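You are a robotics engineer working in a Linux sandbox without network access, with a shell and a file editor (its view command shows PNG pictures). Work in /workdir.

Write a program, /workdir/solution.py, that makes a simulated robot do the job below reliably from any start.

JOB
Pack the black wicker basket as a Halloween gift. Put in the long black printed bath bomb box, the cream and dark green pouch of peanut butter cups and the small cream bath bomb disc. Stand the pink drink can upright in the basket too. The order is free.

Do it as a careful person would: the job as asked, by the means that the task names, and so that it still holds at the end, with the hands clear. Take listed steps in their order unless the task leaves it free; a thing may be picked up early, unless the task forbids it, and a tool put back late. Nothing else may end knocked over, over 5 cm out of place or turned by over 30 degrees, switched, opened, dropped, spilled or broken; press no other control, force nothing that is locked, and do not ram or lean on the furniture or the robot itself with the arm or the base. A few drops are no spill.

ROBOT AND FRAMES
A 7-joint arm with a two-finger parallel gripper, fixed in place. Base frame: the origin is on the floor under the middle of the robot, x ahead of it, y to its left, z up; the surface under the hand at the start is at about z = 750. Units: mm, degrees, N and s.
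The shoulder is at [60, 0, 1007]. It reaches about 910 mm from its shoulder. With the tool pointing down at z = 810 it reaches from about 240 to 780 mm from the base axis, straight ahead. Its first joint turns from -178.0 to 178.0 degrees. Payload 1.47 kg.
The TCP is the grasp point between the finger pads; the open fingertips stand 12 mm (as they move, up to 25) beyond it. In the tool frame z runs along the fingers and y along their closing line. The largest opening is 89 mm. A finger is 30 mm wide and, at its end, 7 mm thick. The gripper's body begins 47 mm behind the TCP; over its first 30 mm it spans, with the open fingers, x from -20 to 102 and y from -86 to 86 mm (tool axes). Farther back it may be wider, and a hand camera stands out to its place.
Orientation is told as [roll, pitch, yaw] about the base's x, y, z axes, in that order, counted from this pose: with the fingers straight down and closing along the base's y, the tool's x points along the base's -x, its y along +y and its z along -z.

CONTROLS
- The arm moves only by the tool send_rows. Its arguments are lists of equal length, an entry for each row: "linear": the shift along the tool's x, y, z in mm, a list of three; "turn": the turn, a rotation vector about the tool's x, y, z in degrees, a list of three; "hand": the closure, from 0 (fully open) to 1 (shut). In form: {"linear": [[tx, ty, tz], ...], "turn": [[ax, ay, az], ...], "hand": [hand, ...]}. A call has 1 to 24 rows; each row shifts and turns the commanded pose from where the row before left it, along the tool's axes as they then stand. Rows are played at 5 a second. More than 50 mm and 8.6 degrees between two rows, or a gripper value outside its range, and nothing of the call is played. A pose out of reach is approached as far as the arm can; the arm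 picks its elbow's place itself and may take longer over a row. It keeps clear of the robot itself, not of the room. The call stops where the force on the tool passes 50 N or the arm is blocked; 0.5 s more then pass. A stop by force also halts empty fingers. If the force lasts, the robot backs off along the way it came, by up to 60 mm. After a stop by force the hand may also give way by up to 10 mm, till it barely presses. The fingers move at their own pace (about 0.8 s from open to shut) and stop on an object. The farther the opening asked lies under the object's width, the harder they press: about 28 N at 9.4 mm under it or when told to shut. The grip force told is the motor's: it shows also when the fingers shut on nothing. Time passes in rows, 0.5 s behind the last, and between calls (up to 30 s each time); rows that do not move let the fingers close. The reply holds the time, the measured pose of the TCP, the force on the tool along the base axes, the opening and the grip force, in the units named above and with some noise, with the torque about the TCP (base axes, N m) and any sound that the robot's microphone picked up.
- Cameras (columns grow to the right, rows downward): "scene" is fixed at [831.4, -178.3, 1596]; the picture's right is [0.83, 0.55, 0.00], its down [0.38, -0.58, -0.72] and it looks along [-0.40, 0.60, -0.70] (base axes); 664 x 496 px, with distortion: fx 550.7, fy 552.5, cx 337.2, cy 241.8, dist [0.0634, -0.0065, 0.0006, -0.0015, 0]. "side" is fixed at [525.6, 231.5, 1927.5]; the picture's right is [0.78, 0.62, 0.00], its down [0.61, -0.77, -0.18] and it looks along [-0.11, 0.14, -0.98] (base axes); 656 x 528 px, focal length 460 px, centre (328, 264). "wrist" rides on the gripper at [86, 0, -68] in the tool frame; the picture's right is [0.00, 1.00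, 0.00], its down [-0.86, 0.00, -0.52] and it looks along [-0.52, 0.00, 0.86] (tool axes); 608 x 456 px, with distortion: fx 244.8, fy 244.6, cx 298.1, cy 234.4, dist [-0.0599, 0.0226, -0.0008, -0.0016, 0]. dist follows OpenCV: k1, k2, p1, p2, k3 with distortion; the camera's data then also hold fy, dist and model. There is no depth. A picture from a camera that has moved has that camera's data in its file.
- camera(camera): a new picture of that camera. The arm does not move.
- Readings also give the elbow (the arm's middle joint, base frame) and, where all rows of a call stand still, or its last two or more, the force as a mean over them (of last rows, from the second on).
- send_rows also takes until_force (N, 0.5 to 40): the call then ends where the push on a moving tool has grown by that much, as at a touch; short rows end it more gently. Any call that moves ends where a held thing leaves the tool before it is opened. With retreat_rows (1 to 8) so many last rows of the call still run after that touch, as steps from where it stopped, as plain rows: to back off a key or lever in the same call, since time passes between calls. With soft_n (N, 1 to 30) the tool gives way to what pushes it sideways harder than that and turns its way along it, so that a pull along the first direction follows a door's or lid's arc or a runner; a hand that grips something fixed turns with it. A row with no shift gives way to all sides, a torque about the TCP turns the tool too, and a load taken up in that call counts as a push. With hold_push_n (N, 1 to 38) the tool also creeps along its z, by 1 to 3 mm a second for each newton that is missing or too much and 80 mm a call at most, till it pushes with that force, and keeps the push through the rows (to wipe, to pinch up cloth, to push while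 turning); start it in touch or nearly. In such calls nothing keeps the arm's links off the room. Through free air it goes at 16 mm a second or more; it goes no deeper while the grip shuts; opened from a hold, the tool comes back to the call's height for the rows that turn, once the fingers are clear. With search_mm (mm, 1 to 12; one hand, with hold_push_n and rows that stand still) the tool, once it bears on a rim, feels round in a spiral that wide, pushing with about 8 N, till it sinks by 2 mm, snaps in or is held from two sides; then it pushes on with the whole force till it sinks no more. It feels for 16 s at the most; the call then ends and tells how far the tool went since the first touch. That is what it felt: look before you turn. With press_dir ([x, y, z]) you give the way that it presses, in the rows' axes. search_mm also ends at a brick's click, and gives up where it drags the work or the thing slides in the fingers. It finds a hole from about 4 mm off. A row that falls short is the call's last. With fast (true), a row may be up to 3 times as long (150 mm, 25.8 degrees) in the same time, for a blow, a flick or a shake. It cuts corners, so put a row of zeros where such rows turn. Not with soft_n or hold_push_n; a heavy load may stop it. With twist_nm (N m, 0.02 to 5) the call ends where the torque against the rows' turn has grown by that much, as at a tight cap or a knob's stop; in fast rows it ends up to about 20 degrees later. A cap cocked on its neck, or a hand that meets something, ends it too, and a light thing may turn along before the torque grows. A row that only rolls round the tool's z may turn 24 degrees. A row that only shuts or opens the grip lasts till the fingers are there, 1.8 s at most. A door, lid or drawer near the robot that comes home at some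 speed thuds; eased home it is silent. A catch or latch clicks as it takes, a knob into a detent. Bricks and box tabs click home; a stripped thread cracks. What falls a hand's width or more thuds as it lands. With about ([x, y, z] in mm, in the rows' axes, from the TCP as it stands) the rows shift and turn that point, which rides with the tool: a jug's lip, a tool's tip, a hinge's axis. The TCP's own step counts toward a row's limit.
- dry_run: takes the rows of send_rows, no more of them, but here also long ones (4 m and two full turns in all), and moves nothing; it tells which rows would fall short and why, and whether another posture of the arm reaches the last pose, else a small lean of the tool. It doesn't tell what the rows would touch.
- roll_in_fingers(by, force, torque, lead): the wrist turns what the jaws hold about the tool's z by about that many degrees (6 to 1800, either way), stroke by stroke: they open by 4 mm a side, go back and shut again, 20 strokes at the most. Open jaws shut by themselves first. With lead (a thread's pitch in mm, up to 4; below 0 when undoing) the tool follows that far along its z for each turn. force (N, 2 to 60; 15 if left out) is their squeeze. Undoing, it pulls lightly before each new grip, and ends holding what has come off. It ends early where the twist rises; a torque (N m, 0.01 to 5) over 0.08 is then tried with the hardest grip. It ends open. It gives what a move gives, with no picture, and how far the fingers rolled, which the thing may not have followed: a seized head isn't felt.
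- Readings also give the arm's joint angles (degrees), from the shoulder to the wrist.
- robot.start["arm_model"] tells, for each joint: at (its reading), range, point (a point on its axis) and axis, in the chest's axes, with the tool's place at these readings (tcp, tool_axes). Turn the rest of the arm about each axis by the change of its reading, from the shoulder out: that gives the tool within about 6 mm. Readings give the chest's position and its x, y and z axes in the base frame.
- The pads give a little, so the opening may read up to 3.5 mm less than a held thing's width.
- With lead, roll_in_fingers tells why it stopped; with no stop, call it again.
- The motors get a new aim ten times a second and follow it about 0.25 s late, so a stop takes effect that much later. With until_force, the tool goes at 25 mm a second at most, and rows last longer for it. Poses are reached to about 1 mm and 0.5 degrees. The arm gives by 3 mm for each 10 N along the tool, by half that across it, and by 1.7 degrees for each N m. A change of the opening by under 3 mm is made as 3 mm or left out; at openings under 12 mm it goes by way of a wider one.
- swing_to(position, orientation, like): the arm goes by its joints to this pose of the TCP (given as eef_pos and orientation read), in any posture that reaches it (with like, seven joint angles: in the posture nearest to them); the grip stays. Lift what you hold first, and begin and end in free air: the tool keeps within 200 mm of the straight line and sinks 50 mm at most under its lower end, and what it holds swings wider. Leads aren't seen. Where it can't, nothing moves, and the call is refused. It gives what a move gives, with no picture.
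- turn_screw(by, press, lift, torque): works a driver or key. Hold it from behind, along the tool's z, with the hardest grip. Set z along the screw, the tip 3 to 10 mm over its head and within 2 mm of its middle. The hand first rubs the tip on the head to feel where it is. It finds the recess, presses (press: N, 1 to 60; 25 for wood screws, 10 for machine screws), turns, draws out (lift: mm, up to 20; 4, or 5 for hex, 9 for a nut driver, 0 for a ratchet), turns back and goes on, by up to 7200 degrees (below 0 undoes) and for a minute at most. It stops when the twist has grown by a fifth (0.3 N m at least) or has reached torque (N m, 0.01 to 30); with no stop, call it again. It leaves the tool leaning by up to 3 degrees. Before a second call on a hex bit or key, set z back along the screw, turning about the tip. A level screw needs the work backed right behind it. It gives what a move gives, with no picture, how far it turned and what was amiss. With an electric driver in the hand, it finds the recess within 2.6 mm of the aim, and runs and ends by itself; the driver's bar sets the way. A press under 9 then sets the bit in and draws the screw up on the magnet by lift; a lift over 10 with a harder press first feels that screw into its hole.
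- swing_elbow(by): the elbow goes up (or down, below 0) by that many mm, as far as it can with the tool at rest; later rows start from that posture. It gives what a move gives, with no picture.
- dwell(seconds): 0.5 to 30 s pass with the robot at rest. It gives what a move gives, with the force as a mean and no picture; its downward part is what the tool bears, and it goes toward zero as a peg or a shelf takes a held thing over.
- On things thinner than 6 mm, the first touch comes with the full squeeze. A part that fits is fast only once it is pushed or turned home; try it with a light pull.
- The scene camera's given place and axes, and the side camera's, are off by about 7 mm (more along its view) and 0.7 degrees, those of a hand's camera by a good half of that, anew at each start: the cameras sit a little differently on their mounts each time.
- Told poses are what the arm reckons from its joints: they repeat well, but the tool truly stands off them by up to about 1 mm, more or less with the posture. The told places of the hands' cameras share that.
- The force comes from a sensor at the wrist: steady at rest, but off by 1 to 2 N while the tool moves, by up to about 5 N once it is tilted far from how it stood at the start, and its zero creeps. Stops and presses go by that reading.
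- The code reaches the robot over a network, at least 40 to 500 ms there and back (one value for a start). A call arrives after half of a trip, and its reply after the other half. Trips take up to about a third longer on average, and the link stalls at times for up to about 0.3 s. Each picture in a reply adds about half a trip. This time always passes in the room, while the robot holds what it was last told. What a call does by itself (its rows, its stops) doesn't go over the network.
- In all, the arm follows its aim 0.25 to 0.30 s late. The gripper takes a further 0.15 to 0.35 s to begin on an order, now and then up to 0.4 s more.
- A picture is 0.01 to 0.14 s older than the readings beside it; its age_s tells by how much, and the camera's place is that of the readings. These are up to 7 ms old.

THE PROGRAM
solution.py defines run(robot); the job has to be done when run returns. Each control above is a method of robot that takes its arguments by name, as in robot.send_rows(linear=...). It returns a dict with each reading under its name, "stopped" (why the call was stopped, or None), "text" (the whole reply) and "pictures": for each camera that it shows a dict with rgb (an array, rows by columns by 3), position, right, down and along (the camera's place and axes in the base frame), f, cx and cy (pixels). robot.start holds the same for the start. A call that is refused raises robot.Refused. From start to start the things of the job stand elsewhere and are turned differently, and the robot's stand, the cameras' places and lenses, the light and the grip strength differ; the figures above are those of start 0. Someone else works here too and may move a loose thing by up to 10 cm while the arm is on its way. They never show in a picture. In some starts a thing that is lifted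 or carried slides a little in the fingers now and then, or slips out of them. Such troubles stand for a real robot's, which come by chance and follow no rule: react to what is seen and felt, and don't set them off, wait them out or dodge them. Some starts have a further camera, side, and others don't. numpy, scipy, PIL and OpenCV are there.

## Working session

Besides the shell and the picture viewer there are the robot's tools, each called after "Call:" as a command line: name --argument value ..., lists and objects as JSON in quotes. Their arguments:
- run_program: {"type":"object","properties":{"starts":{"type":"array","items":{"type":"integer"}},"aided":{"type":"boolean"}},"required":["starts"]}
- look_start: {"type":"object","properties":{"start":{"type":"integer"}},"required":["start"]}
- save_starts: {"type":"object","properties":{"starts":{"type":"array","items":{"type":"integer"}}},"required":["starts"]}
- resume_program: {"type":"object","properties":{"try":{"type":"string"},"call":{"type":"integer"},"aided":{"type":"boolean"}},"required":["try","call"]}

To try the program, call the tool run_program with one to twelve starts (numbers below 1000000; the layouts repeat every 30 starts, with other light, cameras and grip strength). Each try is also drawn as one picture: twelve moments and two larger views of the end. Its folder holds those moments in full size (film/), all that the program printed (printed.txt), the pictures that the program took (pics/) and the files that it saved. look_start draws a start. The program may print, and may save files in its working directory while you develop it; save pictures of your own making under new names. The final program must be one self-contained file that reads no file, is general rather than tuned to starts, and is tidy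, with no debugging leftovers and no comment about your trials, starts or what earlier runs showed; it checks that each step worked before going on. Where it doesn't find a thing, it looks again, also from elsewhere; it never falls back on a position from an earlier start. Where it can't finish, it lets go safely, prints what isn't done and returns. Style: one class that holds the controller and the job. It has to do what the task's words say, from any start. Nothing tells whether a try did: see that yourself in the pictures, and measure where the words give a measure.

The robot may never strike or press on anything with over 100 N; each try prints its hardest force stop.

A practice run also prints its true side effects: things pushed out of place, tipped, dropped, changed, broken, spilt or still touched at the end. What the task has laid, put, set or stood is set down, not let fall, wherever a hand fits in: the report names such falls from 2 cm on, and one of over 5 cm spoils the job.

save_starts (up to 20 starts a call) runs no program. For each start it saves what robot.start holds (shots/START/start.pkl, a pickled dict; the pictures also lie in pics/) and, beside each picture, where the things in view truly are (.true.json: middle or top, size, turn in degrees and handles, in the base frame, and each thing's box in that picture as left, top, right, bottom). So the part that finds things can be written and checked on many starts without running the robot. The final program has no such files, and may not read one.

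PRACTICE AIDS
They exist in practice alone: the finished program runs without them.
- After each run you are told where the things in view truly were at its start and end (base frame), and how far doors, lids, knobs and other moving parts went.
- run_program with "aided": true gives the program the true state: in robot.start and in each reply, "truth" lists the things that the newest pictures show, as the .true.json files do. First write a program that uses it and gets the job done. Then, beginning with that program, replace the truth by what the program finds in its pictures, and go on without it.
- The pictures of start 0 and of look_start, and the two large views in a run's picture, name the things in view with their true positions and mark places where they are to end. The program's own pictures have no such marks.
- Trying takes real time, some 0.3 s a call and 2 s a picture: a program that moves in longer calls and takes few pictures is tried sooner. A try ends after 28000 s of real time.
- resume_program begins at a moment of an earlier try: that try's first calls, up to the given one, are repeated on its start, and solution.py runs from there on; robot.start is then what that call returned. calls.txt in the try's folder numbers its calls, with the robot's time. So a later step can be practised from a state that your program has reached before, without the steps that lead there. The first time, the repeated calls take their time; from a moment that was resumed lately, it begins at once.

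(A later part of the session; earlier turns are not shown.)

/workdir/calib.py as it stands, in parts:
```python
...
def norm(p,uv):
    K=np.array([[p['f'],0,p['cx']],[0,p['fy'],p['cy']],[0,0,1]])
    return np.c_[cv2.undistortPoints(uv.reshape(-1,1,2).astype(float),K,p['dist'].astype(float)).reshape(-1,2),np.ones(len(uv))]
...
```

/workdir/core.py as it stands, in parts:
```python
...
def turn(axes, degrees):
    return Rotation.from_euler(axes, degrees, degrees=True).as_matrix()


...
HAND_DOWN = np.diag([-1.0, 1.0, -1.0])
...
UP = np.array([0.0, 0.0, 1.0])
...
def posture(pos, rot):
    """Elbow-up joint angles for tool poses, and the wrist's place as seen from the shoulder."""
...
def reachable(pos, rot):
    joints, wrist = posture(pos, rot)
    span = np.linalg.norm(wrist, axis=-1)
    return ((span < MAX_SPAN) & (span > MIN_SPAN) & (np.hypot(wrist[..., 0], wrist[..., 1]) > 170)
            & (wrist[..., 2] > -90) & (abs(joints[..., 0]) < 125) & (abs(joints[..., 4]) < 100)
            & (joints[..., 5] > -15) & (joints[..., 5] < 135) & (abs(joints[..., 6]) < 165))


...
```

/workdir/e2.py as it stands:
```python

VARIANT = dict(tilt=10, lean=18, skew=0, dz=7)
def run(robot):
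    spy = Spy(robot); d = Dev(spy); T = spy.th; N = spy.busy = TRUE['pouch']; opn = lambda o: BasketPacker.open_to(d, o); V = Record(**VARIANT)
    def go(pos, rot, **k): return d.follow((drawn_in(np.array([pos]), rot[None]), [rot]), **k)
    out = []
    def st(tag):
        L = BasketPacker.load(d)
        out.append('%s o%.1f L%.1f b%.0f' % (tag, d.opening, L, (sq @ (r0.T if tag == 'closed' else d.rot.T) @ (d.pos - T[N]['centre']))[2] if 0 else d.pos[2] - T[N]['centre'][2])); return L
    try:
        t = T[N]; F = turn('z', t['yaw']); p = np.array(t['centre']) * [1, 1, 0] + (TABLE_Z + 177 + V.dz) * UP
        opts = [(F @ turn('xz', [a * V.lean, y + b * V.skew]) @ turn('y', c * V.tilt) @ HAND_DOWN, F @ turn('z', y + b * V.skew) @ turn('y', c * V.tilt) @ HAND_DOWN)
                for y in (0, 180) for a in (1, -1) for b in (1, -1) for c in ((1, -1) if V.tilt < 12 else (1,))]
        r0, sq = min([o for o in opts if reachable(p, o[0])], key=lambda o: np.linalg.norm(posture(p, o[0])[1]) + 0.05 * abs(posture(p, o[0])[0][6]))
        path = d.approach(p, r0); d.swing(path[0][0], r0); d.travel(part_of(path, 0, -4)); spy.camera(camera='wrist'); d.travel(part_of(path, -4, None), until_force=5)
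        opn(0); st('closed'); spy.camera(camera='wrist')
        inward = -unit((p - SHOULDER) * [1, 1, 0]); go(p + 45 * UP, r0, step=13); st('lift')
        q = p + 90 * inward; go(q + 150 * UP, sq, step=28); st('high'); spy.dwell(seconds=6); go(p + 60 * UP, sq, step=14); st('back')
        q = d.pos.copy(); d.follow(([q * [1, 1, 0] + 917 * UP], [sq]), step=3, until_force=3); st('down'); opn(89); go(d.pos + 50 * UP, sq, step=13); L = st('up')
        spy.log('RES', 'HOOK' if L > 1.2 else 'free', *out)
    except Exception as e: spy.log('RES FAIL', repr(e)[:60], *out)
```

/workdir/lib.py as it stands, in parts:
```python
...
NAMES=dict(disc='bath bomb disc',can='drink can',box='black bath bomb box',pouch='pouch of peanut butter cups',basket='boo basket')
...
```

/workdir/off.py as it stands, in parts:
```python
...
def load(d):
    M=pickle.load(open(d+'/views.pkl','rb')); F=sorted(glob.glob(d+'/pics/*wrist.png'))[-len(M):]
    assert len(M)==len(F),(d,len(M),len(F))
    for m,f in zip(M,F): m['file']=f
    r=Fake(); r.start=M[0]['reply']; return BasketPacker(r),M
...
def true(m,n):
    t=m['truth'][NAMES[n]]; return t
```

Call:
run_program --starts '[6,36,1,13,8,17]' --aided true

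```text
start 6: the program ran to its end; ended at 0 s after 0 calls; force stops 0; side effects: none; picture: runs/039_start6/film.png
truly, at the start (base frame, mm): black bath bomb box middle [617.0, 472.0, 804.0], turned -102.0 degrees; boo basket middle [414.0, 244.0, 846.0], turned 135.0 degrees; pouch of peanut butter cups middle [838.0, 41.0, 847.0], turned -78.0 degrees; drink can middle [395.0, 635.0, 807.0], turned -143.0 degrees; basket top [414.0, 244.0, 756.0], turned 135.0 degrees; bath bomb disc middle [146.0, 426.0, 773.0], turned -178.0 degrees
truly, at the end (base frame, mm): black bath bomb box middle [617.0, 472.0, 804.0], turned -102.0 degrees; boo basket middle [414.0, 244.0, 846.0], turned 135.0 degrees; pouch of peanut butter cups middle [838.0, 41.0, 847.0], turned -78.0 degrees; drink can middle [395.0, 635.0, 807.0], turned -143.0 degrees; basket top [414.0, 244.0, 756.0], turned 135.0 degrees; bath bomb disc middle [146.0, 426.0, 773.0], turned -178.0 degrees

start 36: the program ran to its end; ended at 0 s after 0 calls; force stops 0; side effects: none; picture: runs/039_start36/film.png
truly, at the start (base frame, mm): black bath bomb box middle [617.0, 472.0, 804.0], turned -102.0 degrees; boo basket middle [414.0, 244.0, 846.0], turned 135.0 degrees; pouch of peanut butter cups middle [838.0, 41.0, 847.0], turned -78.0 degrees; drink can middle [395.0, 635.0, 807.0], turned -143.0 degrees; basket top [414.0, 244.0, 756.0], turned 135.0 degrees; bath bomb disc middle [146.0, 426.0, 773.0], turned -178.0 degrees
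truly, at the end (base frame, mm): black bath bomb box middle [617.0, 472.0, 804.0], turned -102.0 degrees; boo basket middle [414.0, 244.0, 846.0], turned 135.0 degrees; pouch of peanut butter cups middle [838.0, 41.0, 847.0], turned -78.0 degrees; drink can middle [395.0, 635.0, 807.0], turned -143.0 degrees; basket top [414.0, 244.0, 756.0], turned 135.0 degrees; bath bomb disc middle [146.0, 426.0, 773.0], turned -178.0 degrees

start 1: the program ran to its end; ended at 0 s after 0 calls; force stops 0; side effects: none; picture: runs/039_start1/film.png
truly, at the start (base frame, mm): black bath bomb box middle [706.0, -207.0, 804.0], turned 104.0 degrees; boo basket middle [465.0, -170.0, 846.0], turned 90.0 degrees; pouch of peanut butter cups middle [616.0, -646.0, 847.0], turned 56.0 degrees; drink can middle [716.0, 159.0, 807.0], turned -104.0 degrees; basket top [465.0, -170.0, 756.0], turned 90.0 degrees; bath bomb disc middle [582.0, 158.0, 773.0], turned -148.0 degrees
truly, at the end (base frame, mm): black bath bomb box middle [706.0, -207.0, 804.0], turned 104.0 degrees; boo basket middle [465.0, -170.0, 846.0], turned 90.0 degrees; pouch of peanut butter cups middle [616.0, -646.0, 847.0], turned 56.0 degrees; drink can middle [716.0, 159.0, 807.0], turned -104.0 degrees; basket top [465.0, -170.0, 756.0], turned 90.0 degrees; bath bomb disc middle [582.0, 158.0, 773.0], turned -148.0 degrees

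start 13: the program ran to its end; ended at 42 s after 19 calls; force stops 0; side effects: none; picture: runs/039_start13/film.png
truly, at the start (base frame, mm): black bath bomb box middle [843.0, -163.0, 804.0], turned -14.0 degrees; boo basket middle [515.0, -70.0, 846.0], turned 90.0 degrees; pouch of peanut butter cups middle [576.0, -316.0, 847.0], turned 174.0 degrees; drink can middle [762.0, 232.0, 807.0], turned 173.0 degrees; basket top [515.0, -70.0, 756.0], turned 90.0 degrees; bath bomb disc middle [438.0, 402.0, 773.0], turned 180.0 degrees
truly, at the end (base frame, mm): black bath bomb box middle [843.0, -163.0, 804.0], turned -14.0 degrees; boo basket middle [510.0, -63.0, 846.0], turned 88.0 degrees; pouch of peanut butter cups middle [572.0, -324.0, 841.0]; drink can middle [762.0, 232.0, 807.0], turned 173.0 degrees; basket top [510.0, -63.0, 756.0], turned 88.0 degrees; bath bomb disc middle [438.0, 402.0, 773.0], turned 180.0 degrees; wooden gift tag middle [780.0, -300.0, 752.0], turned 40.0 degrees; ink pad middle [484.0, -510.0, 757.0], turned 90.0 degrees; ink pad lid middle [412.0, -510.0, 753.0], turned to 180.0 degrees (shut 0.0, open 180.0); wooden gift tag middle [860.0, -275.0, 752.0], turned 98.0 degrees; wooden gift tag middle [545.0, -615.0, 752.0], turned 84.0 degrees; boo stamp middle [435.0, -610.0, 786.0], turned 100.0 degrees
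truly, parts that move: ink pad lid turns from 0 (shut) to 180 (open) degrees: 180 at the start, 180 to 180 on the way, 180 at the end

start 8: the program ran to its end; ended at 41 s after 19 calls; force stops 0; side effects: none; picture: runs/039_start8/film.png
truly, at the start (base frame, mm): black bath bomb box middle [790.0, -140.0, 804.0], turned 37.0 degrees; boo basket middle [415.0, -120.0, 846.0], turned 90.0 degrees; pouch of peanut butter cups middle [384.0, -402.0, 847.0], turned 171.0 degrees; drink can middle [394.0, 344.0, 807.0], turned -123.0 degrees; basket top [415.0, -120.0, 756.0], turned 90.0 degrees; bath bomb disc middle [337.0, 226.0, 773.0], turned 41.0 degrees
truly, at the end (base frame, mm): black bath bomb box middle [790.0, -140.0, 804.0], turned 37.0 degrees; boo basket middle [415.0, -120.0, 846.0], turned 90.0 degrees; pouch of peanut butter cups middle [400.0, -400.0, 845.0]; drink can middle [394.0, 344.0, 807.0], turned -123.0 degrees; basket top [415.0, -120.0, 756.0], turned 90.0 degrees; bath bomb disc middle [337.0, 226.0, 773.0], turned 41.0 degrees; ink pad middle [384.0, -560.0, 757.0], turned 90.0 degrees; ink pad lid middle [312.0, -560.0, 753.0], turned to 180.0 degrees (shut 0.0, open 180.0); boo stamp middle [335.0, -660.0, 786.0], turned 100.0 degrees; wooden gift tag middle [445.0, -665.0, 752.0], turned 84.0 degrees; wooden gift tag middle [680.0, -350.0, 752.0], turned 40.0 degrees; pumpkin lamp middle [375.0, -800.0, 824.0], turned 90.0 degrees
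truly, parts that move: ink pad lid turns from 0 (shut) to 180 (open) degrees: 180 at the start, 180 to 180 on the way, 180 at the end; pumpkin lamp button slides from 0 (shut) to 2 (open) mm: -0 at the start, -0 to -0 on the way, -0 at the end

start 17: the program ran to its end; ended at 41 s after 20 calls; force stops 0; side effects: peanut pouch is still touched; picture: runs/039_start17/film.png
truly, at the start (base frame, mm): black bath bomb box middle [704.0, 525.0, 804.0], turned 31.0 degrees; boo basket middle [414.0, 315.0, 846.0], turned 135.0 degrees; pouch of peanut butter cups middle [816.0, 86.0, 847.0], turned -146.0 degrees; drink can middle [54.0, 657.0, 807.0], turned -13.0 degrees; basket top [414.0, 315.0, 756.0], turned 135.0 degrees; bath bomb disc middle [134.0, 501.0, 773.0], turned -65.0 degrees
truly, at the end (base frame, mm): black bath bomb box middle [704.0, 525.0, 804.0], turned 31.0 degrees; boo basket middle [414.0, 315.0, 846.0], turned 135.0 degrees; pouch of peanut butter cups middle [782.0, 37.0, 881.0]; drink can middle [54.0, 657.0, 807.0], turned -13.0 degrees; basket top [414.0, 315.0, 756.0], turned 135.0 degrees; bath bomb disc middle [134.0, 501.0, 773.0], turned -65.0 degrees; ink pad middle [701.0, -21.0, 757.0], turned 136.0 degrees; wooden gift tag middle [820.0, -50.0, 752.0], turned 129.0 degrees; boo stamp middle [739.0, -124.0, 786.0], turned 145.0 degrees; ink pad lid middle [651.0, -73.0, 753.0], turned to 180.0 degrees (shut 0.0, open 180.0); pumpkin lamp middle [866.0, -194.0, 824.0], turned 135.0 degrees; wooden gift tag middle [764.0, 339.0, 752.0], turned 85.0 degrees; pumpkin lamp button middle [910.0, -151.0, 761.0], slid to -0.0 (shut 0.0, open 2.0); wooden gift tag middle [803.0, 414.0, 752.0],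 turned 143.0 degrees
truly, parts that move: ink pad lid turns from 0 (shut) to 180 (open) degrees: 180 at the start, 180 to 180 on the way, 180 at the end; pumpkin lamp button slides from 0 (shut) to 2 (open) mm: -0 at the start, -0 to -0 on the way, -0 at the end
```

```bash
cd /workdir; for d in runs/039_*; do echo $d $(grep -E "RES|left" $d/log.txt | cut -c1-220); done
```

```text
runs/039_start1 [0 0s] RES FAIL ValueError('min() iterable argument is empty')
runs/039_start13 [19 42s] RES free closed o6.4 L0.1 b86 lift o2.4 L2.1 b88 high o17.6 L2.3 b102 back o1.6 L2.2 b108 down o1.6 L-0.5 b94 up o88.8 L0.1 b146
runs/039_start17 [20 41s] RES HOOK closed o1.9 L-0.2 b84 lift o1.5 L2.1 b83 high o1.5 L1.9 b83 back o1.5 L1.9 b84 down o1.5 L-0.9 b75 up o88.8 L2.0 b86
runs/039_start36 [0 0s] RES FAIL ValueError('min() iterable argument is empty')
runs/039_start6 [0 0s] RES FAIL ValueError('min() iterable argument is empty')
runs/039_start8 [19 40s] RES free closed o1.7 L0.5 b86 lift o1.7 L2.6 b91 high o1.7 L2.4 b92 back o1.7 L2.7 b100 down o1.2 L0.5 b92 up o88.7 L0.2 b142
```

```bash
cd /workdir && python3 - <<'E'
s=open('e2.py').read()
s=s.replace("VARIANT = dict(tilt=10, lean=18, skew=0, dz=7)","VARIANT = dict(lean=18, skew=0, dz=14)")
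a=s.index("        opts = [("); b=s.index("        path = d.approach")
s=s[:a]+"""        for tilt in range(0, 46, 5):
            opts = [(F @ turn('xz', [a * V.lean, y + b * V.skew]) @ turn('y', c * tilt) @ HAND_DOWN, F @ turn('z', y + b * V.skew) @ turn('y', c * tilt) @ HAND_DOWN)
                    for y in (0, 180) for a in (1, -1) for b in (1, -1) for c in ((1, -1) if tilt < 12 else (1,))]
            opts = [o for o in opts if reachable(p, o[0])]
            if opts: break
        else: V.lean += 9; VARIANT['lean'] += 9; return run(robot)
        out.append('tilt %d %s' % (tilt, VARIANT))
        r0, sq = min(opts, key=lambda o: np.linalg.norm(posture(p, o[0])[1]) + 0.05 * abs(posture(p, o[0])[0][6]))
"""+s[b:]
s=s.replace("go(p + 60 * UP, sq, step=14); st('back')","go(q + 230 * UP, sq, step=28); go(q + 150 * UP, sq, step=28); go(p + 60 * UP, sq, step=14); st('back')")
open('e2.py','w').write(s)
E
cat core.py tail.py e2.py > solution.py
```

```text
(no output)
```

Call:
run_program --starts '[6,1,17,12,18]' --aided true

```text
start 6: the program ran to its end; ended at 49 s after 21 calls; force stops 0; side effects: none; picture: runs/040_start6/film.png
truly, at the start (base frame, mm): black bath bomb box middle [617.0, 472.0, 804.0], turned -102.0 degrees; boo basket middle [414.0, 244.0, 846.0], turned 135.0 degrees; pouch of peanut butter cups middle [838.0, 41.0, 847.0], turned -78.0 degrees; drink can middle [395.0, 635.0, 807.0], turned -143.0 degrees; basket top [414.0, 244.0, 756.0], turned 135.0 degrees; bath bomb disc middle [146.0, 426.0, 773.0], turned -178.0 degrees
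truly, at the end (base frame, mm): black bath bomb box middle [617.0, 472.0, 804.0], turned -102.0 degrees; boo basket middle [414.0, 244.0, 846.0], turned 135.0 degrees; pouch of peanut butter cups middle [745.0, 41.0, 845.0]; drink can middle [395.0, 635.0, 807.0], turned -143.0 degrees; basket top [414.0, 244.0, 756.0], turned 135.0 degrees; bath bomb disc middle [146.0, 426.0, 773.0], turned -178.0 degrees; ink pad middle [703.0, -89.0, 757.0], turned 135.0 degrees; wooden gift tag middle [820.0, -120.0, 752.0], turned 129.0 degrees; ink pad lid middle [652.0, -140.0, 753.0], turned to 180.0 degrees (shut 0.0, open 180.0); boo stamp middle [739.0, -194.0, 786.0], turned 145.0 degrees; wooden gift tag middle [764.0, 269.0, 752.0], turned 85.0 degrees; pumpkin lamp middle [866.0, -265.0, 824.0], turned 135.0 degrees; wooden gift tag middle [803.0, 343.0, 752.0], turned 143.0 degrees; bath bomb box flap middle [590.0, 349.0, 803.0], turned to 0.0 degrees (shut 0.0, open 150.0)
truly, parts that move: ink pad lid turns from 0 (shut) to 180 (open) degrees: 180 at the start, 180 to 180 on the way, 180 at the end; bath bomb box flap turns from 0 (shut) to 150 (open) degrees: 0 at the start, 0 to 0 on the way, 0 at the end

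start 1: the program ran to its end; ended at 50 s after 21 calls; force stops 0; side effects: peanut pouch was dropped, not set down; pouch of peanut butter cups was let fall 7 cm into its place; picture: runs/040_start1/film.png
truly, at the start (base frame, mm): black bath bomb box middle [706.0, -207.0, 804.0], turned 104.0 degrees; boo basket middle [465.0, -170.0, 846.0], turned 90.0 degrees; pouch of peanut butter cups middle [616.0, -646.0, 847.0], turned 56.0 degrees; drink can middle [716.0, 159.0, 807.0], turned -104.0 degrees; basket top [465.0, -170.0, 756.0], turned 90.0 degrees; bath bomb disc middle [582.0, 158.0, 773.0], turned -148.0 degrees
truly, at the end (base frame, mm): black bath bomb box middle [706.0, -207.0, 804.0], turned 104.0 degrees; boo basket middle [465.0, -170.0, 846.0], turned 90.0 degrees; pouch of peanut butter cups middle [612.0, -593.0, 773.0]; drink can middle [716.0, 159.0, 807.0], turned -104.0 degrees; basket top [465.0, -170.0, 756.0], turned 90.0 degrees; bath bomb disc middle [582.0, 158.0, 773.0], turned -148.0 degrees; ink pad middle [434.0, -610.0, 757.0], turned 90.0 degrees; ink pad lid middle [362.0, -610.0, 753.0], turned to 180.0 degrees (shut 0.0, open 180.0); wooden gift tag middle [495.0, -715.0, 752.0], turned 84.0 degrees; boo stamp middle [385.0, -710.0, 786.0], turned 100.0 degrees; wooden gift tag middle [730.0, -400.0, 752.0], turned 40.0 degrees; pumpkin lamp middle [425.0, -850.0, 824.0], turned 90.0 degrees; wooden gift tag middle [810.0, -375.0, 752.0], turned 98.0 degrees
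truly, parts that move: ink pad lid turns from 0 (shut) to 180 (open) degrees: 180 at the start, 180 to 180 on the way, 180 at the end; pumpkin lamp button slides from 0 (shut) to 2 (open) mm: -0 at the start, -0 to -0 on the way, -0 at the end

start 17: the program ran to its end; ended at 44 s after 21 calls; force stops 0; side effects: peanut pouch is still touched; picture: runs/040_start17/film.png
truly, at the start (base frame, mm): black bath bomb box middle [704.0, 525.0, 804.0], turned 31.0 degrees; boo basket middle [414.0, 315.0, 846.0], turned 135.0 degrees; pouch of peanut butter cups middle [816.0, 86.0, 847.0], turned -146.0 degrees; drink can middle [54.0, 657.0, 807.0], turned -13.0 degrees; basket top [414.0, 315.0, 756.0], turned 135.0 degrees; bath bomb disc middle [134.0, 501.0, 773.0], turned -65.0 degrees
truly, at the end (base frame, mm): black bath bomb box middle [704.0, 525.0, 804.0], turned 31.0 degrees; boo basket middle [414.0, 315.0, 846.0], turned 135.0 degrees; pouch of peanut butter cups middle [784.0, 48.0, 895.0]; drink can middle [54.0, 657.0, 807.0], turned -13.0 degrees; basket top [414.0, 315.0, 756.0], turned 135.0 degrees; bath bomb disc middle [134.0, 501.0, 773.0], turned -65.0 degrees; ink pad middle [703.0, -18.0, 757.0], turned 135.0 degrees; wooden gift tag middle [820.0, -50.0, 752.0], turned 129.0 degrees; boo stamp middle [739.0, -124.0, 786.0], turned 145.0 degrees; ink pad lid middle [652.0, -69.0, 753.0], turned to 180.0 degrees (shut 0.0, open 180.0); pumpkin lamp middle [866.0, -194.0, 824.0], turned 135.0 degrees; wooden gift tag middle [764.0, 339.0, 752.0], turned 85.0 degrees; pumpkin lamp button middle [910.0, -151.0, 761.0], slid to -0.0 (shut 0.0, open 2.0); wooden gift tag middle [803.0, 414.0, 752.0],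 turned 143.0 degrees
truly, parts that move: ink pad lid turns from 0 (shut) to 180 (open) degrees: 180 at the start, 180 to 180 on the way, 180 at the end; pumpkin lamp button slides from 0 (shut) to 2 (open) mm: -0 at the start, -0 to -0 on the way, -0 at the end

start 12: the program ran to its end; ended at 45 s after 21 calls; force stops 0; side effects: none; picture: runs/040_start12/film.png
truly, at the start (base frame, mm): black bath bomb box middle [547.0, 596.0, 804.0], turned -164.0 degrees; boo basket middle [484.0, 244.0, 846.0], turned 135.0 degrees; pouch of peanut butter cups middle [793.0, 127.0, 847.0], turned 171.0 degrees; drink can middle [300.0, 505.0, 807.0], turned 69.0 degrees; basket top [484.0, 244.0, 756.0], turned 135.0 degrees; bath bomb disc middle [269.0, 378.0, 773.0], turned 136.0 degrees
truly, at the end (base frame, mm): black bath bomb box middle [547.0, 596.0, 804.0], turned -164.0 degrees; boo basket middle [484.0, 244.0, 846.0], turned 135.0 degrees; pouch of peanut butter cups middle [752.0, 113.0, 841.0]; drink can middle [300.0, 505.0, 807.0], turned 69.0 degrees; basket top [484.0, 244.0, 756.0], turned 135.0 degrees; bath bomb disc middle [269.0, 378.0, 773.0], turned 136.0 degrees; wooden gift tag middle [834.0, 269.0, 752.0], turned 85.0 degrees; ink pad middle [774.0, -89.0, 757.0], turned 135.0 degrees; wooden gift tag middle [873.0, 343.0, 752.0], turned 143.0 degrees; ink pad lid middle [723.0, -140.0, 753.0], turned to 180.0 degrees (shut 0.0, open 180.0); wooden gift tag middle [891.0, -120.0, 752.0], turned 129.0 degrees; boo stamp middle [810.0, -194.0, 786.0], turned 145.0 degrees
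truly, parts that move: ink pad lid turns from 0 (shut) to 180 (open) degrees: 180 at the start, 180 to 180 on the way, 180 at the end

start 18: the program ran to its end; ended at 45 s after 21 calls; force stops 0; side effects: none; picture: runs/040_start18/film.png
truly, at the start (base frame, mm): black bath bomb box middle [636.0, 514.0, 804.0], turned 175.0 degrees; boo basket middle [449.0, 279.0, 846.0], turned 135.0 degrees; pouch of peanut butter cups middle [772.0, 114.0, 847.0], turned 117.0 degrees; drink can middle [387.0, 696.0, 807.0], turned 135.0 degrees; basket top [449.0, 279.0, 756.0], turned 135.0 degrees; bath bomb disc middle [247.0, 448.0, 773.0], turned 87.0 degrees
truly, at the end (base frame, mm): black bath bomb box middle [636.0, 514.0, 804.0], turned 175.0 degrees; boo basket middle [449.0, 279.0, 846.0], turned 135.0 degrees; pouch of peanut butter cups middle [712.0, 101.0, 845.0]; drink can middle [387.0, 696.0, 807.0], turned 135.0 degrees; basket top [449.0, 279.0, 756.0], turned 135.0 degrees; bath bomb disc middle [247.0, 448.0, 773.0], turned 87.0 degrees; ink pad middle [738.0, -54.0, 757.0], turned 135.0 degrees; wooden gift tag middle [799.0, 304.0, 752.0], turned 85.0 degrees; ink pad lid middle [687.0, -105.0, 753.0], turned to 180.0 degrees (shut 0.0, open 180.0); wooden gift tag middle [856.0, -85.0, 752.0], turned 129.0 degrees; boo stamp middle [774.0, -159.0, 786.0], turned 145.0 degrees; wooden gift tag middle [838.0, 378.0, 752.0], turned 143.0 degrees; pumpkin lamp middle [902.0, -230.0, 824.0], turned 135.0 degrees; pumpkin lamp button middle [945.0, -186.0, 761.0], slid to -0.0 (shut 0.0, open 2.0)
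truly, parts that move: ink pad lid turns from 0 (shut) to 180 (open) degrees: 180 at the start, 180 to 180 on the way, 180 at the end; pumpkin lamp button slides from 0 (shut) to 2 (open) mm: -0 at the start, -0 to -0 on the way, -0 at the end
```

```bash
cd /workdir; for d in runs/040_*; do echo $d $(grep -E "RES|left" $d/log.txt | cut -c1-250); done
```

```text
runs/040_start1 [21 50s] RES free tilt 0 {'lean': 45, 'skew': 0, 'dz': 14} closed o1.5 L0.2 b94 lift o1.5 L2.5 b99 high o1.5 L1.9 b113 back o1.5 L2.2 b113 down o1.5 L-0.5 b92 up o88.8 L-0.1 b212
runs/040_start12 [21 45s] RES free tilt 10 {'lean': 18, 'skew': 0, 'dz': 14} closed o1.6 L-0.2 b95 lift o1.6 L2.3 b105 high o1.6 L2.1 b110 back o1.6 L2.0 b108 down o1.6 L-0.8 b90 up o88.8 L-0.2 b141
runs/040_start17 [21 44s] RES HOOK tilt 10 {'lean': 18, 'skew': 0, 'dz': 14} closed o1.5 L-0.1 b94 lift o1.5 L2.1 b98 high o1.5 L1.9 b101 back o1.5 L1.7 b97 down o1.5 L-0.7 b91 up o88.4 L1.8 b91
runs/040_start18 [21 44s] RES free tilt 0 {'lean': 18, 'skew': 0, 'dz': 14} closed o1.6 L-0.4 b95 lift o1.2 L1.9 b100 high o1.2 L2.0 b99 back o1.2 L2.0 b98 down o1.6 L-0.9 b89 up o88.3 L-0.0 b138
runs/040_start6 [21 49s] RES free tilt 20 {'lean': 18, 'skew': 0, 'dz': 14} closed o10.7 L0.5 b89 lift o1.7 L2.3 b90 high o1.7 L2.4 b90 back o1.7 L2.2 b94 down o1.7 L-0.3 b89 up o88.7 L0.3 b138
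```

```bash
cd /workdir && ls runs/040_start17/pics | grep png; python3 - <<'E'
import cv2,glob,numpy as np
T=[]
for d in ('040_start17','039_start17'):
    F=sorted(glob.glob('runs/%s/pics/*wrist.png'%d)); im=cv2.imread('runs/%s/film.png'%d)
    T.append(np.hstack([cv2.resize(cv2.imread(F[-1]),(533,400)),im[600:1000]]))
cv2.imwrite('v/a.png',np.vstack(T))
E
```

```text
000_scene.png
000_side.png
000_wrist.png
004_wrist.png
009_wrist.png
```

View /workdir/v/a.png

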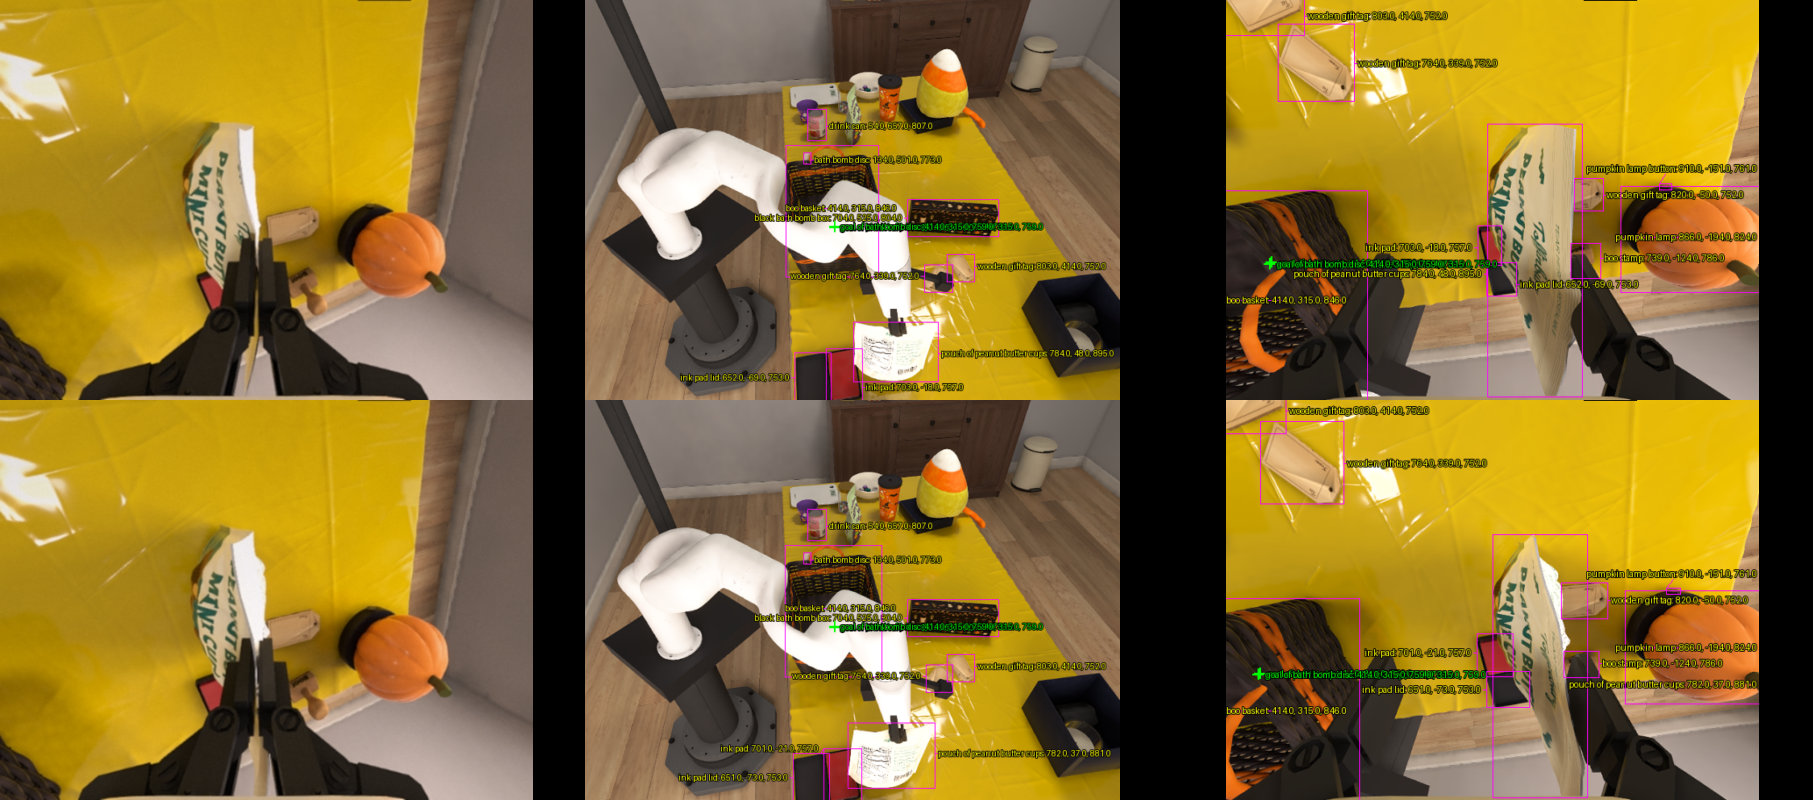

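```bash
cd /workdir && python3 - <<'E'
s=open('e2.py').read()
s=s.replace("VARIANT = dict(lean=18, skew=0, dz=14)","VARIANT = dict(lean=12, skew=0, dz=7, off=28)")
s=s.replace("opts = [o for o in opts if reachable(p, o[0])]","shifted = lambda r: p - V.off * np.sign(r[:, 2] @ F[:, 1]) * F[:, 1]; opts = [o for o in opts if reachable(shifted(o[0]), o[0])]")
s=s.replace("        path = d.approach","        p = shifted(r0); path = d.approach")
s=s.replace("opn(0); st('closed')","opn(22); opn(0); st('closed')")
open('e2.py','w').write(s)
E
cat core.py tail.py e2.py > solution.py
```

```text
(no output)
```

Call:
run_program --starts '[6,1,17,12,18,20,10,16]' --aided true

```text
start 6: the program ran to its end; ended at 46 s after 22 calls; force stops 0; side effects: peanut pouch was dropped, not set down; pouch of peanut butter cups was let fall 6 cm into its place; picture: runs/041_start6/film.png
truly, at the start (base frame, mm): black bath bomb box middle [617.0, 472.0, 804.0], turned -102.0 degrees; boo basket middle [414.0, 244.0, 846.0], turned 135.0 degrees; pouch of peanut butter cups middle [838.0, 41.0, 847.0], turned -78.0 degrees; drink can middle [395.0, 635.0, 807.0], turned -143.0 degrees; basket top [414.0, 244.0, 756.0], turned 135.0 degrees; bath bomb disc middle [146.0, 426.0, 773.0], turned -178.0 degrees
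truly, at the end (base frame, mm): black bath bomb box middle [617.0, 472.0, 804.0], turned -102.0 degrees; boo basket middle [414.0, 244.0, 846.0], turned 135.0 degrees; pouch of peanut butter cups middle [728.0, 53.0, 844.0]; drink can middle [395.0, 635.0, 807.0], turned -143.0 degrees; basket top [414.0, 244.0, 756.0], turned 135.0 degrees; bath bomb disc middle [146.0, 426.0, 773.0], turned -178.0 degrees; ink pad middle [703.0, -89.0, 757.0], turned 135.0 degrees; wooden gift tag middle [820.0, -120.0, 752.0], turned 129.0 degrees; ink pad lid middle [652.0, -140.0, 753.0], turned to 180.0 degrees (shut 0.0, open 180.0); boo stamp middle [739.0, -194.0, 786.0], turned 145.0 degrees; wooden gift tag middle [764.0, 269.0, 752.0], turned 85.0 degrees; pumpkin lamp middle [866.0, -265.0, 824.0], turned 135.0 degrees; bath bomb box flap middle [590.0, 349.0, 803.0], turned to 0.0 degrees (shut 0.0, open 150.0); wooden gift tag middle [803.0, 343.0, 752.0], turned 143.0 degrees
truly, parts that move: ink pad lid turns from 0 (shut) to 180 (open) degrees: 180 at the start, 180 to 180 on the way, 180 at the end; bath bomb box flap turns from 0 (shut) to 150 (open) degrees: 0 at the start, 0 to 0 on the way, 0 at the end

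start 1: the program ran to its end; ended at 52 s after 23 calls; force stops 0; side effects: none; picture: runs/041_start1/film.png
truly, at the start (base frame, mm): black bath bomb box middle [706.0, -207.0, 804.0], turned 104.0 degrees; boo basket middle [465.0, -170.0, 846.0], turned 90.0 degrees; pouch of peanut butter cups middle [616.0, -646.0, 847.0], turned 56.0 degrees; drink can middle [716.0, 159.0, 807.0], turned -104.0 degrees; basket top [465.0, -170.0, 756.0], turned 90.0 degrees; bath bomb disc middle [582.0, 158.0, 773.0], turned -148.0 degrees
truly, at the end (base frame, mm): black bath bomb box middle [706.0, -207.0, 804.0], turned 104.0 degrees; boo basket middle [465.0, -170.0, 846.0], turned 90.0 degrees; pouch of peanut butter cups middle [582.0, -619.0, 845.0]; drink can middle [716.0, 159.0, 807.0], turned -104.0 degrees; basket top [465.0, -170.0, 756.0], turned 90.0 degrees; bath bomb disc middle [582.0, 158.0, 773.0], turned -148.0 degrees; ink pad middle [434.0, -610.0, 757.0], turned 90.0 degrees; ink pad lid middle [362.0, -610.0, 753.0], turned to 180.0 degrees (shut 0.0, open 180.0); wooden gift tag middle [495.0, -715.0, 752.0], turned 84.0 degrees; boo stamp middle [385.0, -710.0, 786.0], turned 100.0 degrees; wooden gift tag middle [730.0, -400.0, 752.0], turned 40.0 degrees; pumpkin lamp middle [425.0, -850.0, 824.0], turned 90.0 degrees; wooden gift tag middle [810.0, -375.0, 752.0], turned 98.0 degrees
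truly, parts that move: ink pad lid turns from 0 (shut) to 180 (open) degrees: 180 at the start, 180 to 180 on the way, 180 at the end; pumpkin lamp button slides from 0 (shut) to 2 (open) mm: -0 at the start, -0 to -0 on the way, -0 at the end

start 17: the program ran to its end; ended at 44 s after 23 calls; force stops 0; side effects: none; picture: runs/041_start17/film.png
truly, at the start (base frame, mm): black bath bomb box middle [704.0, 525.0, 804.0], turned 31.0 degrees; boo basket middle [414.0, 315.0, 846.0], turned 135.0 degrees; pouch of peanut butter cups middle [816.0, 86.0, 847.0], turned -146.0 degrees; drink can middle [54.0, 657.0, 807.0], turned -13.0 degrees; basket top [414.0, 315.0, 756.0], turned 135.0 degrees; bath bomb disc middle [134.0, 501.0, 773.0], turned -65.0 degrees
truly, at the end (base frame, mm): black bath bomb box middle [704.0, 525.0, 804.0], turned 31.0 degrees; boo basket middle [414.0, 315.0, 846.0], turned 135.0 degrees; pouch of peanut butter cups middle [819.0, 81.0, 845.0]; drink can middle [54.0, 657.0, 807.0], turned -13.0 degrees; basket top [414.0, 315.0, 756.0], turned 135.0 degrees; bath bomb disc middle [134.0, 501.0, 773.0], turned -65.0 degrees; ink pad middle [703.0, -18.0, 757.0], turned 135.0 degrees; wooden gift tag middle [820.0, -50.0, 752.0], turned 129.0 degrees; ink pad lid middle [652.0, -69.0, 753.0], turned to 180.0 degrees (shut 0.0, open 180.0); boo stamp middle [739.0, -124.0, 786.0], turned 145.0 degrees; wooden gift tag middle [764.0, 339.0, 752.0], turned 85.0 degrees; pumpkin lamp middle [866.0, -194.0, 824.0], turned 135.0 degrees; pumpkin lamp button middle [910.0, -151.0, 761.0], slid to -0.0 (shut 0.0, open 2.0); wooden gift tag middle [803.0, 414.0, 752.0], turned 143.0 degrees; jar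 candle middle [1103.0, 339.0, 799.0], turned 143.0 degrees
truly, parts that move: ink pad lid turns from 0 (shut) to 180 (open) degrees: 180 at the start, 180 to 180 on the way, 180 at the end; pumpkin lamp button slides from 0 (shut) to 2 (open) mm: -0 at the start, -0 to -0 on the way, -0 at the end

start 12: the program ran to its end; ended at 49 s after 22 calls; force stops 0; side effects: none; picture: runs/041_start12/film.png
truly, at the start (base frame, mm): black bath bomb box middle [547.0, 596.0, 804.0], turned -164.0 degrees; boo basket middle [484.0, 244.0, 846.0], turned 135.0 degrees; pouch of peanut butter cups middle [793.0, 127.0, 847.0], turned 171.0 degrees; drink can middle [300.0, 505.0, 807.0], turned 69.0 degrees; basket top [484.0, 244.0, 756.0], turned 135.0 degrees; bath bomb disc middle [269.0, 378.0, 773.0], turned 136.0 degrees
truly, at the end (base frame, mm): black bath bomb box middle [547.0, 596.0, 804.0], turned -164.0 degrees; boo basket middle [484.0, 244.0, 846.0], turned 135.0 degrees; pouch of peanut butter cups middle [774.0, 87.0, 845.0]; drink can middle [300.0, 505.0, 807.0], turned 69.0 degrees; basket top [484.0, 244.0, 756.0], turned 135.0 degrees; bath bomb disc middle [269.0, 378.0, 773.0], turned 136.0 degrees; ink pad middle [774.0, -89.0, 757.0], turned 135.0 degrees; wooden gift tag middle [834.0, 269.0, 752.0], turned 85.0 degrees; ink pad lid middle [723.0, -140.0, 753.0], turned to 180.0 degrees (shut 0.0, open 180.0); wooden gift tag middle [891.0, -120.0, 752.0], turned 129.0 degrees; wooden gift tag middle [873.0, 343.0, 752.0], turned 143.0 degrees; boo stamp middle [810.0, -194.0, 786.0], turned 145.0 degrees; pumpkin lamp middle [937.0, -265.0, 824.0], turned 135.0 degrees
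truly, parts that move: ink pad lid turns from 0 (shut) to 180 (open) degrees: 180 at the start, 180 to 180 on the way, 180 at the end

start 18: the program ran to its end; ended at 45 s after 22 calls; force stops 0; side effects: none; picture: runs/041_start18/film.png
truly, at the start (base frame, mm): black bath bomb box middle [636.0, 514.0, 804.0], turned 175.0 degrees; boo basket middle [449.0, 279.0, 846.0], turned 135.0 degrees; pouch of peanut butter cups middle [772.0, 114.0, 847.0], turned 117.0 degrees; drink can middle [387.0, 696.0, 807.0], turned 135.0 degrees; basket top [449.0, 279.0, 756.0], turned 135.0 degrees; bath bomb disc middle [247.0, 448.0, 773.0], turned 87.0 degrees
truly, at the end (base frame, mm): black bath bomb box middle [636.0, 514.0, 804.0], turned 175.0 degrees; boo basket middle [449.0, 279.0, 846.0], turned 135.0 degrees; pouch of peanut butter cups middle [720.0, 86.0, 845.0]; drink can middle [387.0, 696.0, 807.0], turned 135.0 degrees; basket top [449.0, 279.0, 756.0], turned 135.0 degrees; bath bomb disc middle [247.0, 448.0, 773.0], turned 87.0 degrees; ink pad middle [738.0, -54.0, 757.0], turned 135.0 degrees; ink pad lid middle [687.0, -105.0, 753.0], turned to 180.0 degrees (shut 0.0, open 180.0); wooden gift tag middle [799.0, 304.0, 752.0], turned 85.0 degrees; wooden gift tag middle [856.0, -85.0, 752.0], turned 129.0 degrees; boo stamp middle [774.0, -159.0, 786.0], turned 145.0 degrees; wooden gift tag middle [838.0, 378.0, 752.0], turned 143.0 degrees; pumpkin lamp middle [902.0, -230.0, 824.0], turned 135.0 degrees; pumpkin lamp button middle [945.0, -186.0, 761.0], slid to -0.0 (shut 0.0, open 2.0)
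truly, parts that move: ink pad lid turns from 0 (shut) to 180 (open) degrees: 180 at the start, 180 to 180 on the way, 180 at the end; pumpkin lamp button slides from 0 (shut) to 2 (open) mm: -0 at the start, -0 to -0 on the way, -0 at the end

start 20: the program ran to its end; ended at 48 s after 23 calls; force stops 0; side effects: peanut pouch was dropped, not set down; pouch of peanut butter cups was let fall 13 cm into its place; picture: runs/041_start20/film.png
truly, at the start (base frame, mm): black bath bomb box middle [730.0, 435.0, 804.0], turned 107.0 degrees; boo basket middle [484.0, 244.0, 846.0], turned 135.0 degrees; pouch of peanut butter cups middle [845.0, 55.0, 847.0], turned -56.0 degrees; drink can middle [316.0, 480.0, 807.0], turned -24.0 degrees; basket top [484.0, 244.0, 756.0], turned 135.0 degrees; bath bomb disc middle [210.0, 575.0, 773.0], turned 126.0 degrees
truly, at the end (base frame, mm): black bath bomb box middle [730.0, 435.0, 804.0], turned 107.0 degrees; boo basket middle [484.0, 244.0, 846.0], turned 135.0 degrees; pouch of peanut butter cups middle [726.0, 30.0, 842.0]; drink can middle [316.0, 480.0, 807.0], turned -24.0 degrees; basket top [484.0, 244.0, 756.0], turned 135.0 degrees; bath bomb disc middle [210.0, 575.0, 773.0], turned 126.0 degrees; ink pad middle [774.0, -89.0, 757.0], turned 135.0 degrees; ink pad lid middle [723.0, -140.0, 753.0], turned to 180.0 degrees (shut 0.0, open 180.0); wooden gift tag middle [891.0, -120.0, 752.0], turned 129.0 degrees; boo stamp middle [810.0, -194.0, 786.0], turned 145.0 degrees; wooden gift tag middle [834.0, 269.0, 752.0], turned 85.0 degrees; pumpkin lamp middle [937.0, -265.0, 824.0], turned 135.0 degrees; wooden gift tag middle [873.0, 343.0, 752.0], turned 143.0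 degrees
truly, parts that move: ink pad lid turns from 0 (shut) to 180 (open) degrees: 180 at the start, 180 to 180 on the way, 180 at the end

start 10: the program ran to its end; ended at 42 s after 22 calls; force stops 0; side effects: none; picture: runs/041_start10/film.png
truly, at the start (base frame, mm): black bath bomb box middle [648.0, 70.0, 804.0], turned -114.0 degrees; boo basket middle [415.0, -120.0, 846.0], turned 90.0 degrees; pouch of peanut butter cups middle [620.0, -568.0, 847.0], turned 77.0 degrees; drink can middle [679.0, 326.0, 807.0], turned 122.0 degrees; basket top [415.0, -120.0, 756.0], turned 90.0 degrees; bath bomb disc middle [340.0, 401.0, 773.0], turned -111.0 degrees
truly, at the end (base frame, mm): black bath bomb box middle [648.0, 70.0, 804.0], turned -114.0 degrees; boo basket middle [415.0, -120.0, 846.0], turned 90.0 degrees; pouch of peanut butter cups middle [543.0, -525.0, 841.0]; drink can middle [679.0, 326.0, 807.0], turned 122.0 degrees; basket top [415.0, -120.0, 756.0], turned 90.0 degrees; bath bomb disc middle [340.0, 401.0, 773.0], turned -111.0 degrees; ink pad middle [384.0, -560.0, 757.0], turned 90.0 degrees; wooden gift tag middle [445.0, -665.0, 752.0], turned 84.0 degrees; wooden gift tag middle [680.0, -350.0, 752.0], turned 40.0 degrees; boo stamp middle [335.0, -660.0, 786.0], turned 100.0 degrees; ink pad lid middle [312.0, -560.0, 753.0], turned to 180.0 degrees (shut 0.0, open 180.0); wooden gift tag middle [760.0, -325.0, 752.0], turned 98.0 degrees; pumpkin lamp middle [375.0, -800.0, 824.0], turned 90.0 degrees; pumpkin lamp button middle [437.0, -800.0, 761.0], slid to -0.0 (shut 0.0, open 2.0); jar candle middle [920.0, -590.0, 799.0], turned 98.0 degrees; navy gift box middle [950.0, -550.0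, 816.0], turned 90.0 degrees
truly, parts that move: ink pad lid turns from 0 (shut) to 180 (open) degrees: 180 at the start, 180 to 180 on the way, 180 at the end; pumpkin lamp button slides from 0 (shut) to 2 (open) mm: -0 at the start, -0 to -0 on the way, -0 at the end

start 16: the program ran to its end; ended at 48 s after 23 calls; force stops 0; side effects: none; picture: runs/041_start16/film.png
truly, at the start (base frame, mm): black bath bomb box middle [515.0, 622.0, 804.0], turned -162.0 degrees; boo basket middle [378.0, 279.0, 846.0], turned 135.0 degrees; pouch of peanut butter cups middle [767.0, 140.0, 847.0], turned -143.0 degrees; drink can middle [398.0, 680.0, 807.0], turned -140.0 degrees; basket top [378.0, 279.0, 756.0], turned 135.0 degrees; bath bomb disc middle [-15.0, 598.0, 773.0], turned -72.0 degrees
truly, at the end (base frame, mm): black bath bomb box middle [515.0, 622.0, 804.0], turned -162.0 degrees; boo basket middle [378.0, 279.0, 846.0], turned 135.0 degrees; pouch of peanut butter cups middle [771.0, 134.0, 844.0]; drink can middle [398.0, 680.0, 807.0], turned -140.0 degrees; basket top [378.0, 279.0, 756.0], turned 135.0 degrees; bath bomb disc middle [-15.0, 598.0, 773.0], turned -72.0 degrees; wooden gift tag middle [728.0, 304.0, 752.0], turned 85.0 degrees; ink pad middle [668.0, -54.0, 757.0], turned 135.0 degrees; wooden gift tag middle [767.0, 378.0, 752.0], turned 143.0 degrees; wooden gift tag middle [785.0, -85.0, 752.0], turned 129.0 degrees; ink pad lid middle [617.0, -105.0, 753.0], turned to 180.0 degrees (shut 0.0, open 180.0); boo stamp middle [704.0, -159.0, 786.0], turned 145.0 degrees; jar candle middle [1068.0, 304.0, 799.0], turned 143.0 degrees; pumpkin lamp button middle [875.0, -186.0, 761.0],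 slid to -0.0 (shut 0.0, open 2.0); pumpkin lamp middle [831.0, -230.0, 824.0], turned 135.0 degrees; navy gift box middle [1061.0, 354.0, 816.0], turned 135.0 degrees
truly, parts that move: ink pad lid turns from 0 (shut) to 180 (open) degrees: 180 at the start, 180 to 180 on the way, 180 at the end; pumpkin lamp button slides from 0 (shut) to 2 (open) mm: -0 at the start, -0 to -0 on the way, -0 at the end
```

```bash
cd /workdir; for d in runs/041_*; do echo $d $(grep -E "RES|left" $d/log.txt | sed "s/'skew.*}//" | cut -c1-250); done
```

```text
runs/041_start1 [9 18s] STOP send_rows row 4: the held thing left the tool [587.7, -624.4, 980.1] [-0.3, -0.3, -0.2] open 0.0 [23 52s] RES free tilt 10 {'lean': 30, closed o1.5 L-0.2 b88 lift o0.0 L0.2 b135 high o0.0 L-0.0 b239 back o0.0 L-0.2 b150 down o0.0 L-0.1 b72 up o88.8 L0.2 b122
runs/041_start10 [22 42s] RES free tilt 15 {'lean': 12, closed o1.6 L-0.4 b89 lift o1.6 L2.2 b101 high o1.6 L2.0 b109 back o1.6 L1.9 b114 down o1.6 L-0.4 b94 up o88.8 L0.2 b146
runs/041_start12 [22 49s] RES free tilt 10 {'lean': 12, closed o1.6 L-0.1 b88 lift o1.6 L2.2 b108 high o1.6 L2.0 b110 back o1.6 L2.0 b107 down o1.6 L-0.9 b92 up o88.8 L0.1 b139
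runs/041_start16 [23 48s] RES free tilt 0 {'lean': 12, closed o0.0 L0.1 b90 lift o0.0 L-0.0 b135 high o0.0 L-0.1 b240 back o0.0 L-0.2 b151 down o0.0 L-0.3 b73 up o88.9 L0.1 b123
runs/041_start17 [23 44s] RES free tilt 10 {'lean': 12, closed o0.0 L-0.0 b89 lift o0.0 L-0.1 b134 high o0.0 L-0.2 b239 back o0.0 L-0.3 b149 down o0.0 L-0.4 b72 up o88.8 L-0.4 b122
runs/041_start18 [22 45s] RES free tilt 0 {'lean': 12, closed o1.6 L-0.6 b89 lift o1.6 L1.9 b103 high o1.6 L2.0 b111 back o1.6 L2.0 b107 down o1.6 L-0.7 b94 up o88.3 L-0.0 b142
runs/041_start20 [14 30s] STOP send_rows row 1: the held thing left the tool [703.7, 32.3, 1098.7] [-0.2, 0.3, -0.5] open 0.0 [23 48s] RES free tilt 10 {'lean': 12, closed o1.5 L-0.2 b90 lift o1.5 L2.1 b100 high o1.5 L2.5 b111 back o0.0 L-0.0 b150 down o0.0 L-0.3 b76 up o88.9 L-0.1 b124
runs/041_start6 [16 37s] STOP send_rows row 8: the held thing left the tool [738.8, 31.5, 993.2] [-0.4, 0.3, -1.6] open 29.9 [18 40s] STOP send_rows row 4: the held thing left the tool [738.7, 31.0, 984.2] [0.2, 0.2, 0.4] open 30.4 [22 46s] RES free tilt 10 {'lean': 12, closed o34.8 L1.6 b82 lift o38.0 L2.3 b63 high o32.8 L2.0 b79 back o29.9 L0.5 b82 down o30.4 L-0.4 b140 up o88.7 L-0.3 b190
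```

```bash
cd /workdir && python3 - <<'E'
import pickle,glob,json,numpy as np
from lib import NAMES
for s in range(30):
    for f in glob.glob('shots/%d/pics/*.true.json'%s)+glob.glob('shots/%d/*.true.json'%s):
        T=json.load(open(f)); T=T if isinstance(T,list) else T.get('things',T.get('truth'))
        t=[x for x in T if x['name']==NAMES['pouch']]
        if t:
            t=t[0]; v=np.array(t['centre'][:2])-[60,0]; az=np.degrees(np.arctan2(v[1],v[0]))
            print('%d:r%.0f,a%.0f'%(s,np.hypot(*v),(t['yaw']+90-az+180)%360-180),end='  '); break
E
echo; grep -h "find pouch" runs/033_start6/log.txt runs/011_start17/log.txt runs/033_start12/log.txt | cut -c1-120
```

```text
0:r667,a109  1:r852,a-165  2:r689,a26  3:r635,a-131  4:r773,a154  5:r754,a-151  6:r779,a9  7:r715,a-87  8:r516,a-48  9:r639,a-16  10:r798,a-148  11:r745,a-48  12:r744,a-109  13:r605,a-65  14:r731,a-56  15:r753,a-90  16:r721,a-64  17:r761,a-62  18:r721,a-162  19:r557,a-46  20:r787,a30  21:r766,a-138  22:r628,a-139  23:r753,a75  24:r702,a12  25:r671,a158  26:r694,a65  27:r590,a141  28:r804,a-96  29:r629,a-130  
[22 30s] find pouch s [842.  41.] y287 q0.76-0.13 bare0.06 px37183 green0.13 ERR [1.6 3.6] yaw 5 tilt 0 z 847.0 belief 0
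[22 27s] find pouch s [816.  83.] y218 q0.76-0.14 bare0.07 px44150 green0.16 ERR [1.9 2.2] yaw 4 tilt 0 z 847.0 belief 0
[22 31s] find pouch s [790. 126.] y173 q0.76-0.15 bare0.10 px32394 green0.10 ERR [2.7 1.3] yaw 2 tilt 0 z 847.0 belief 0
```

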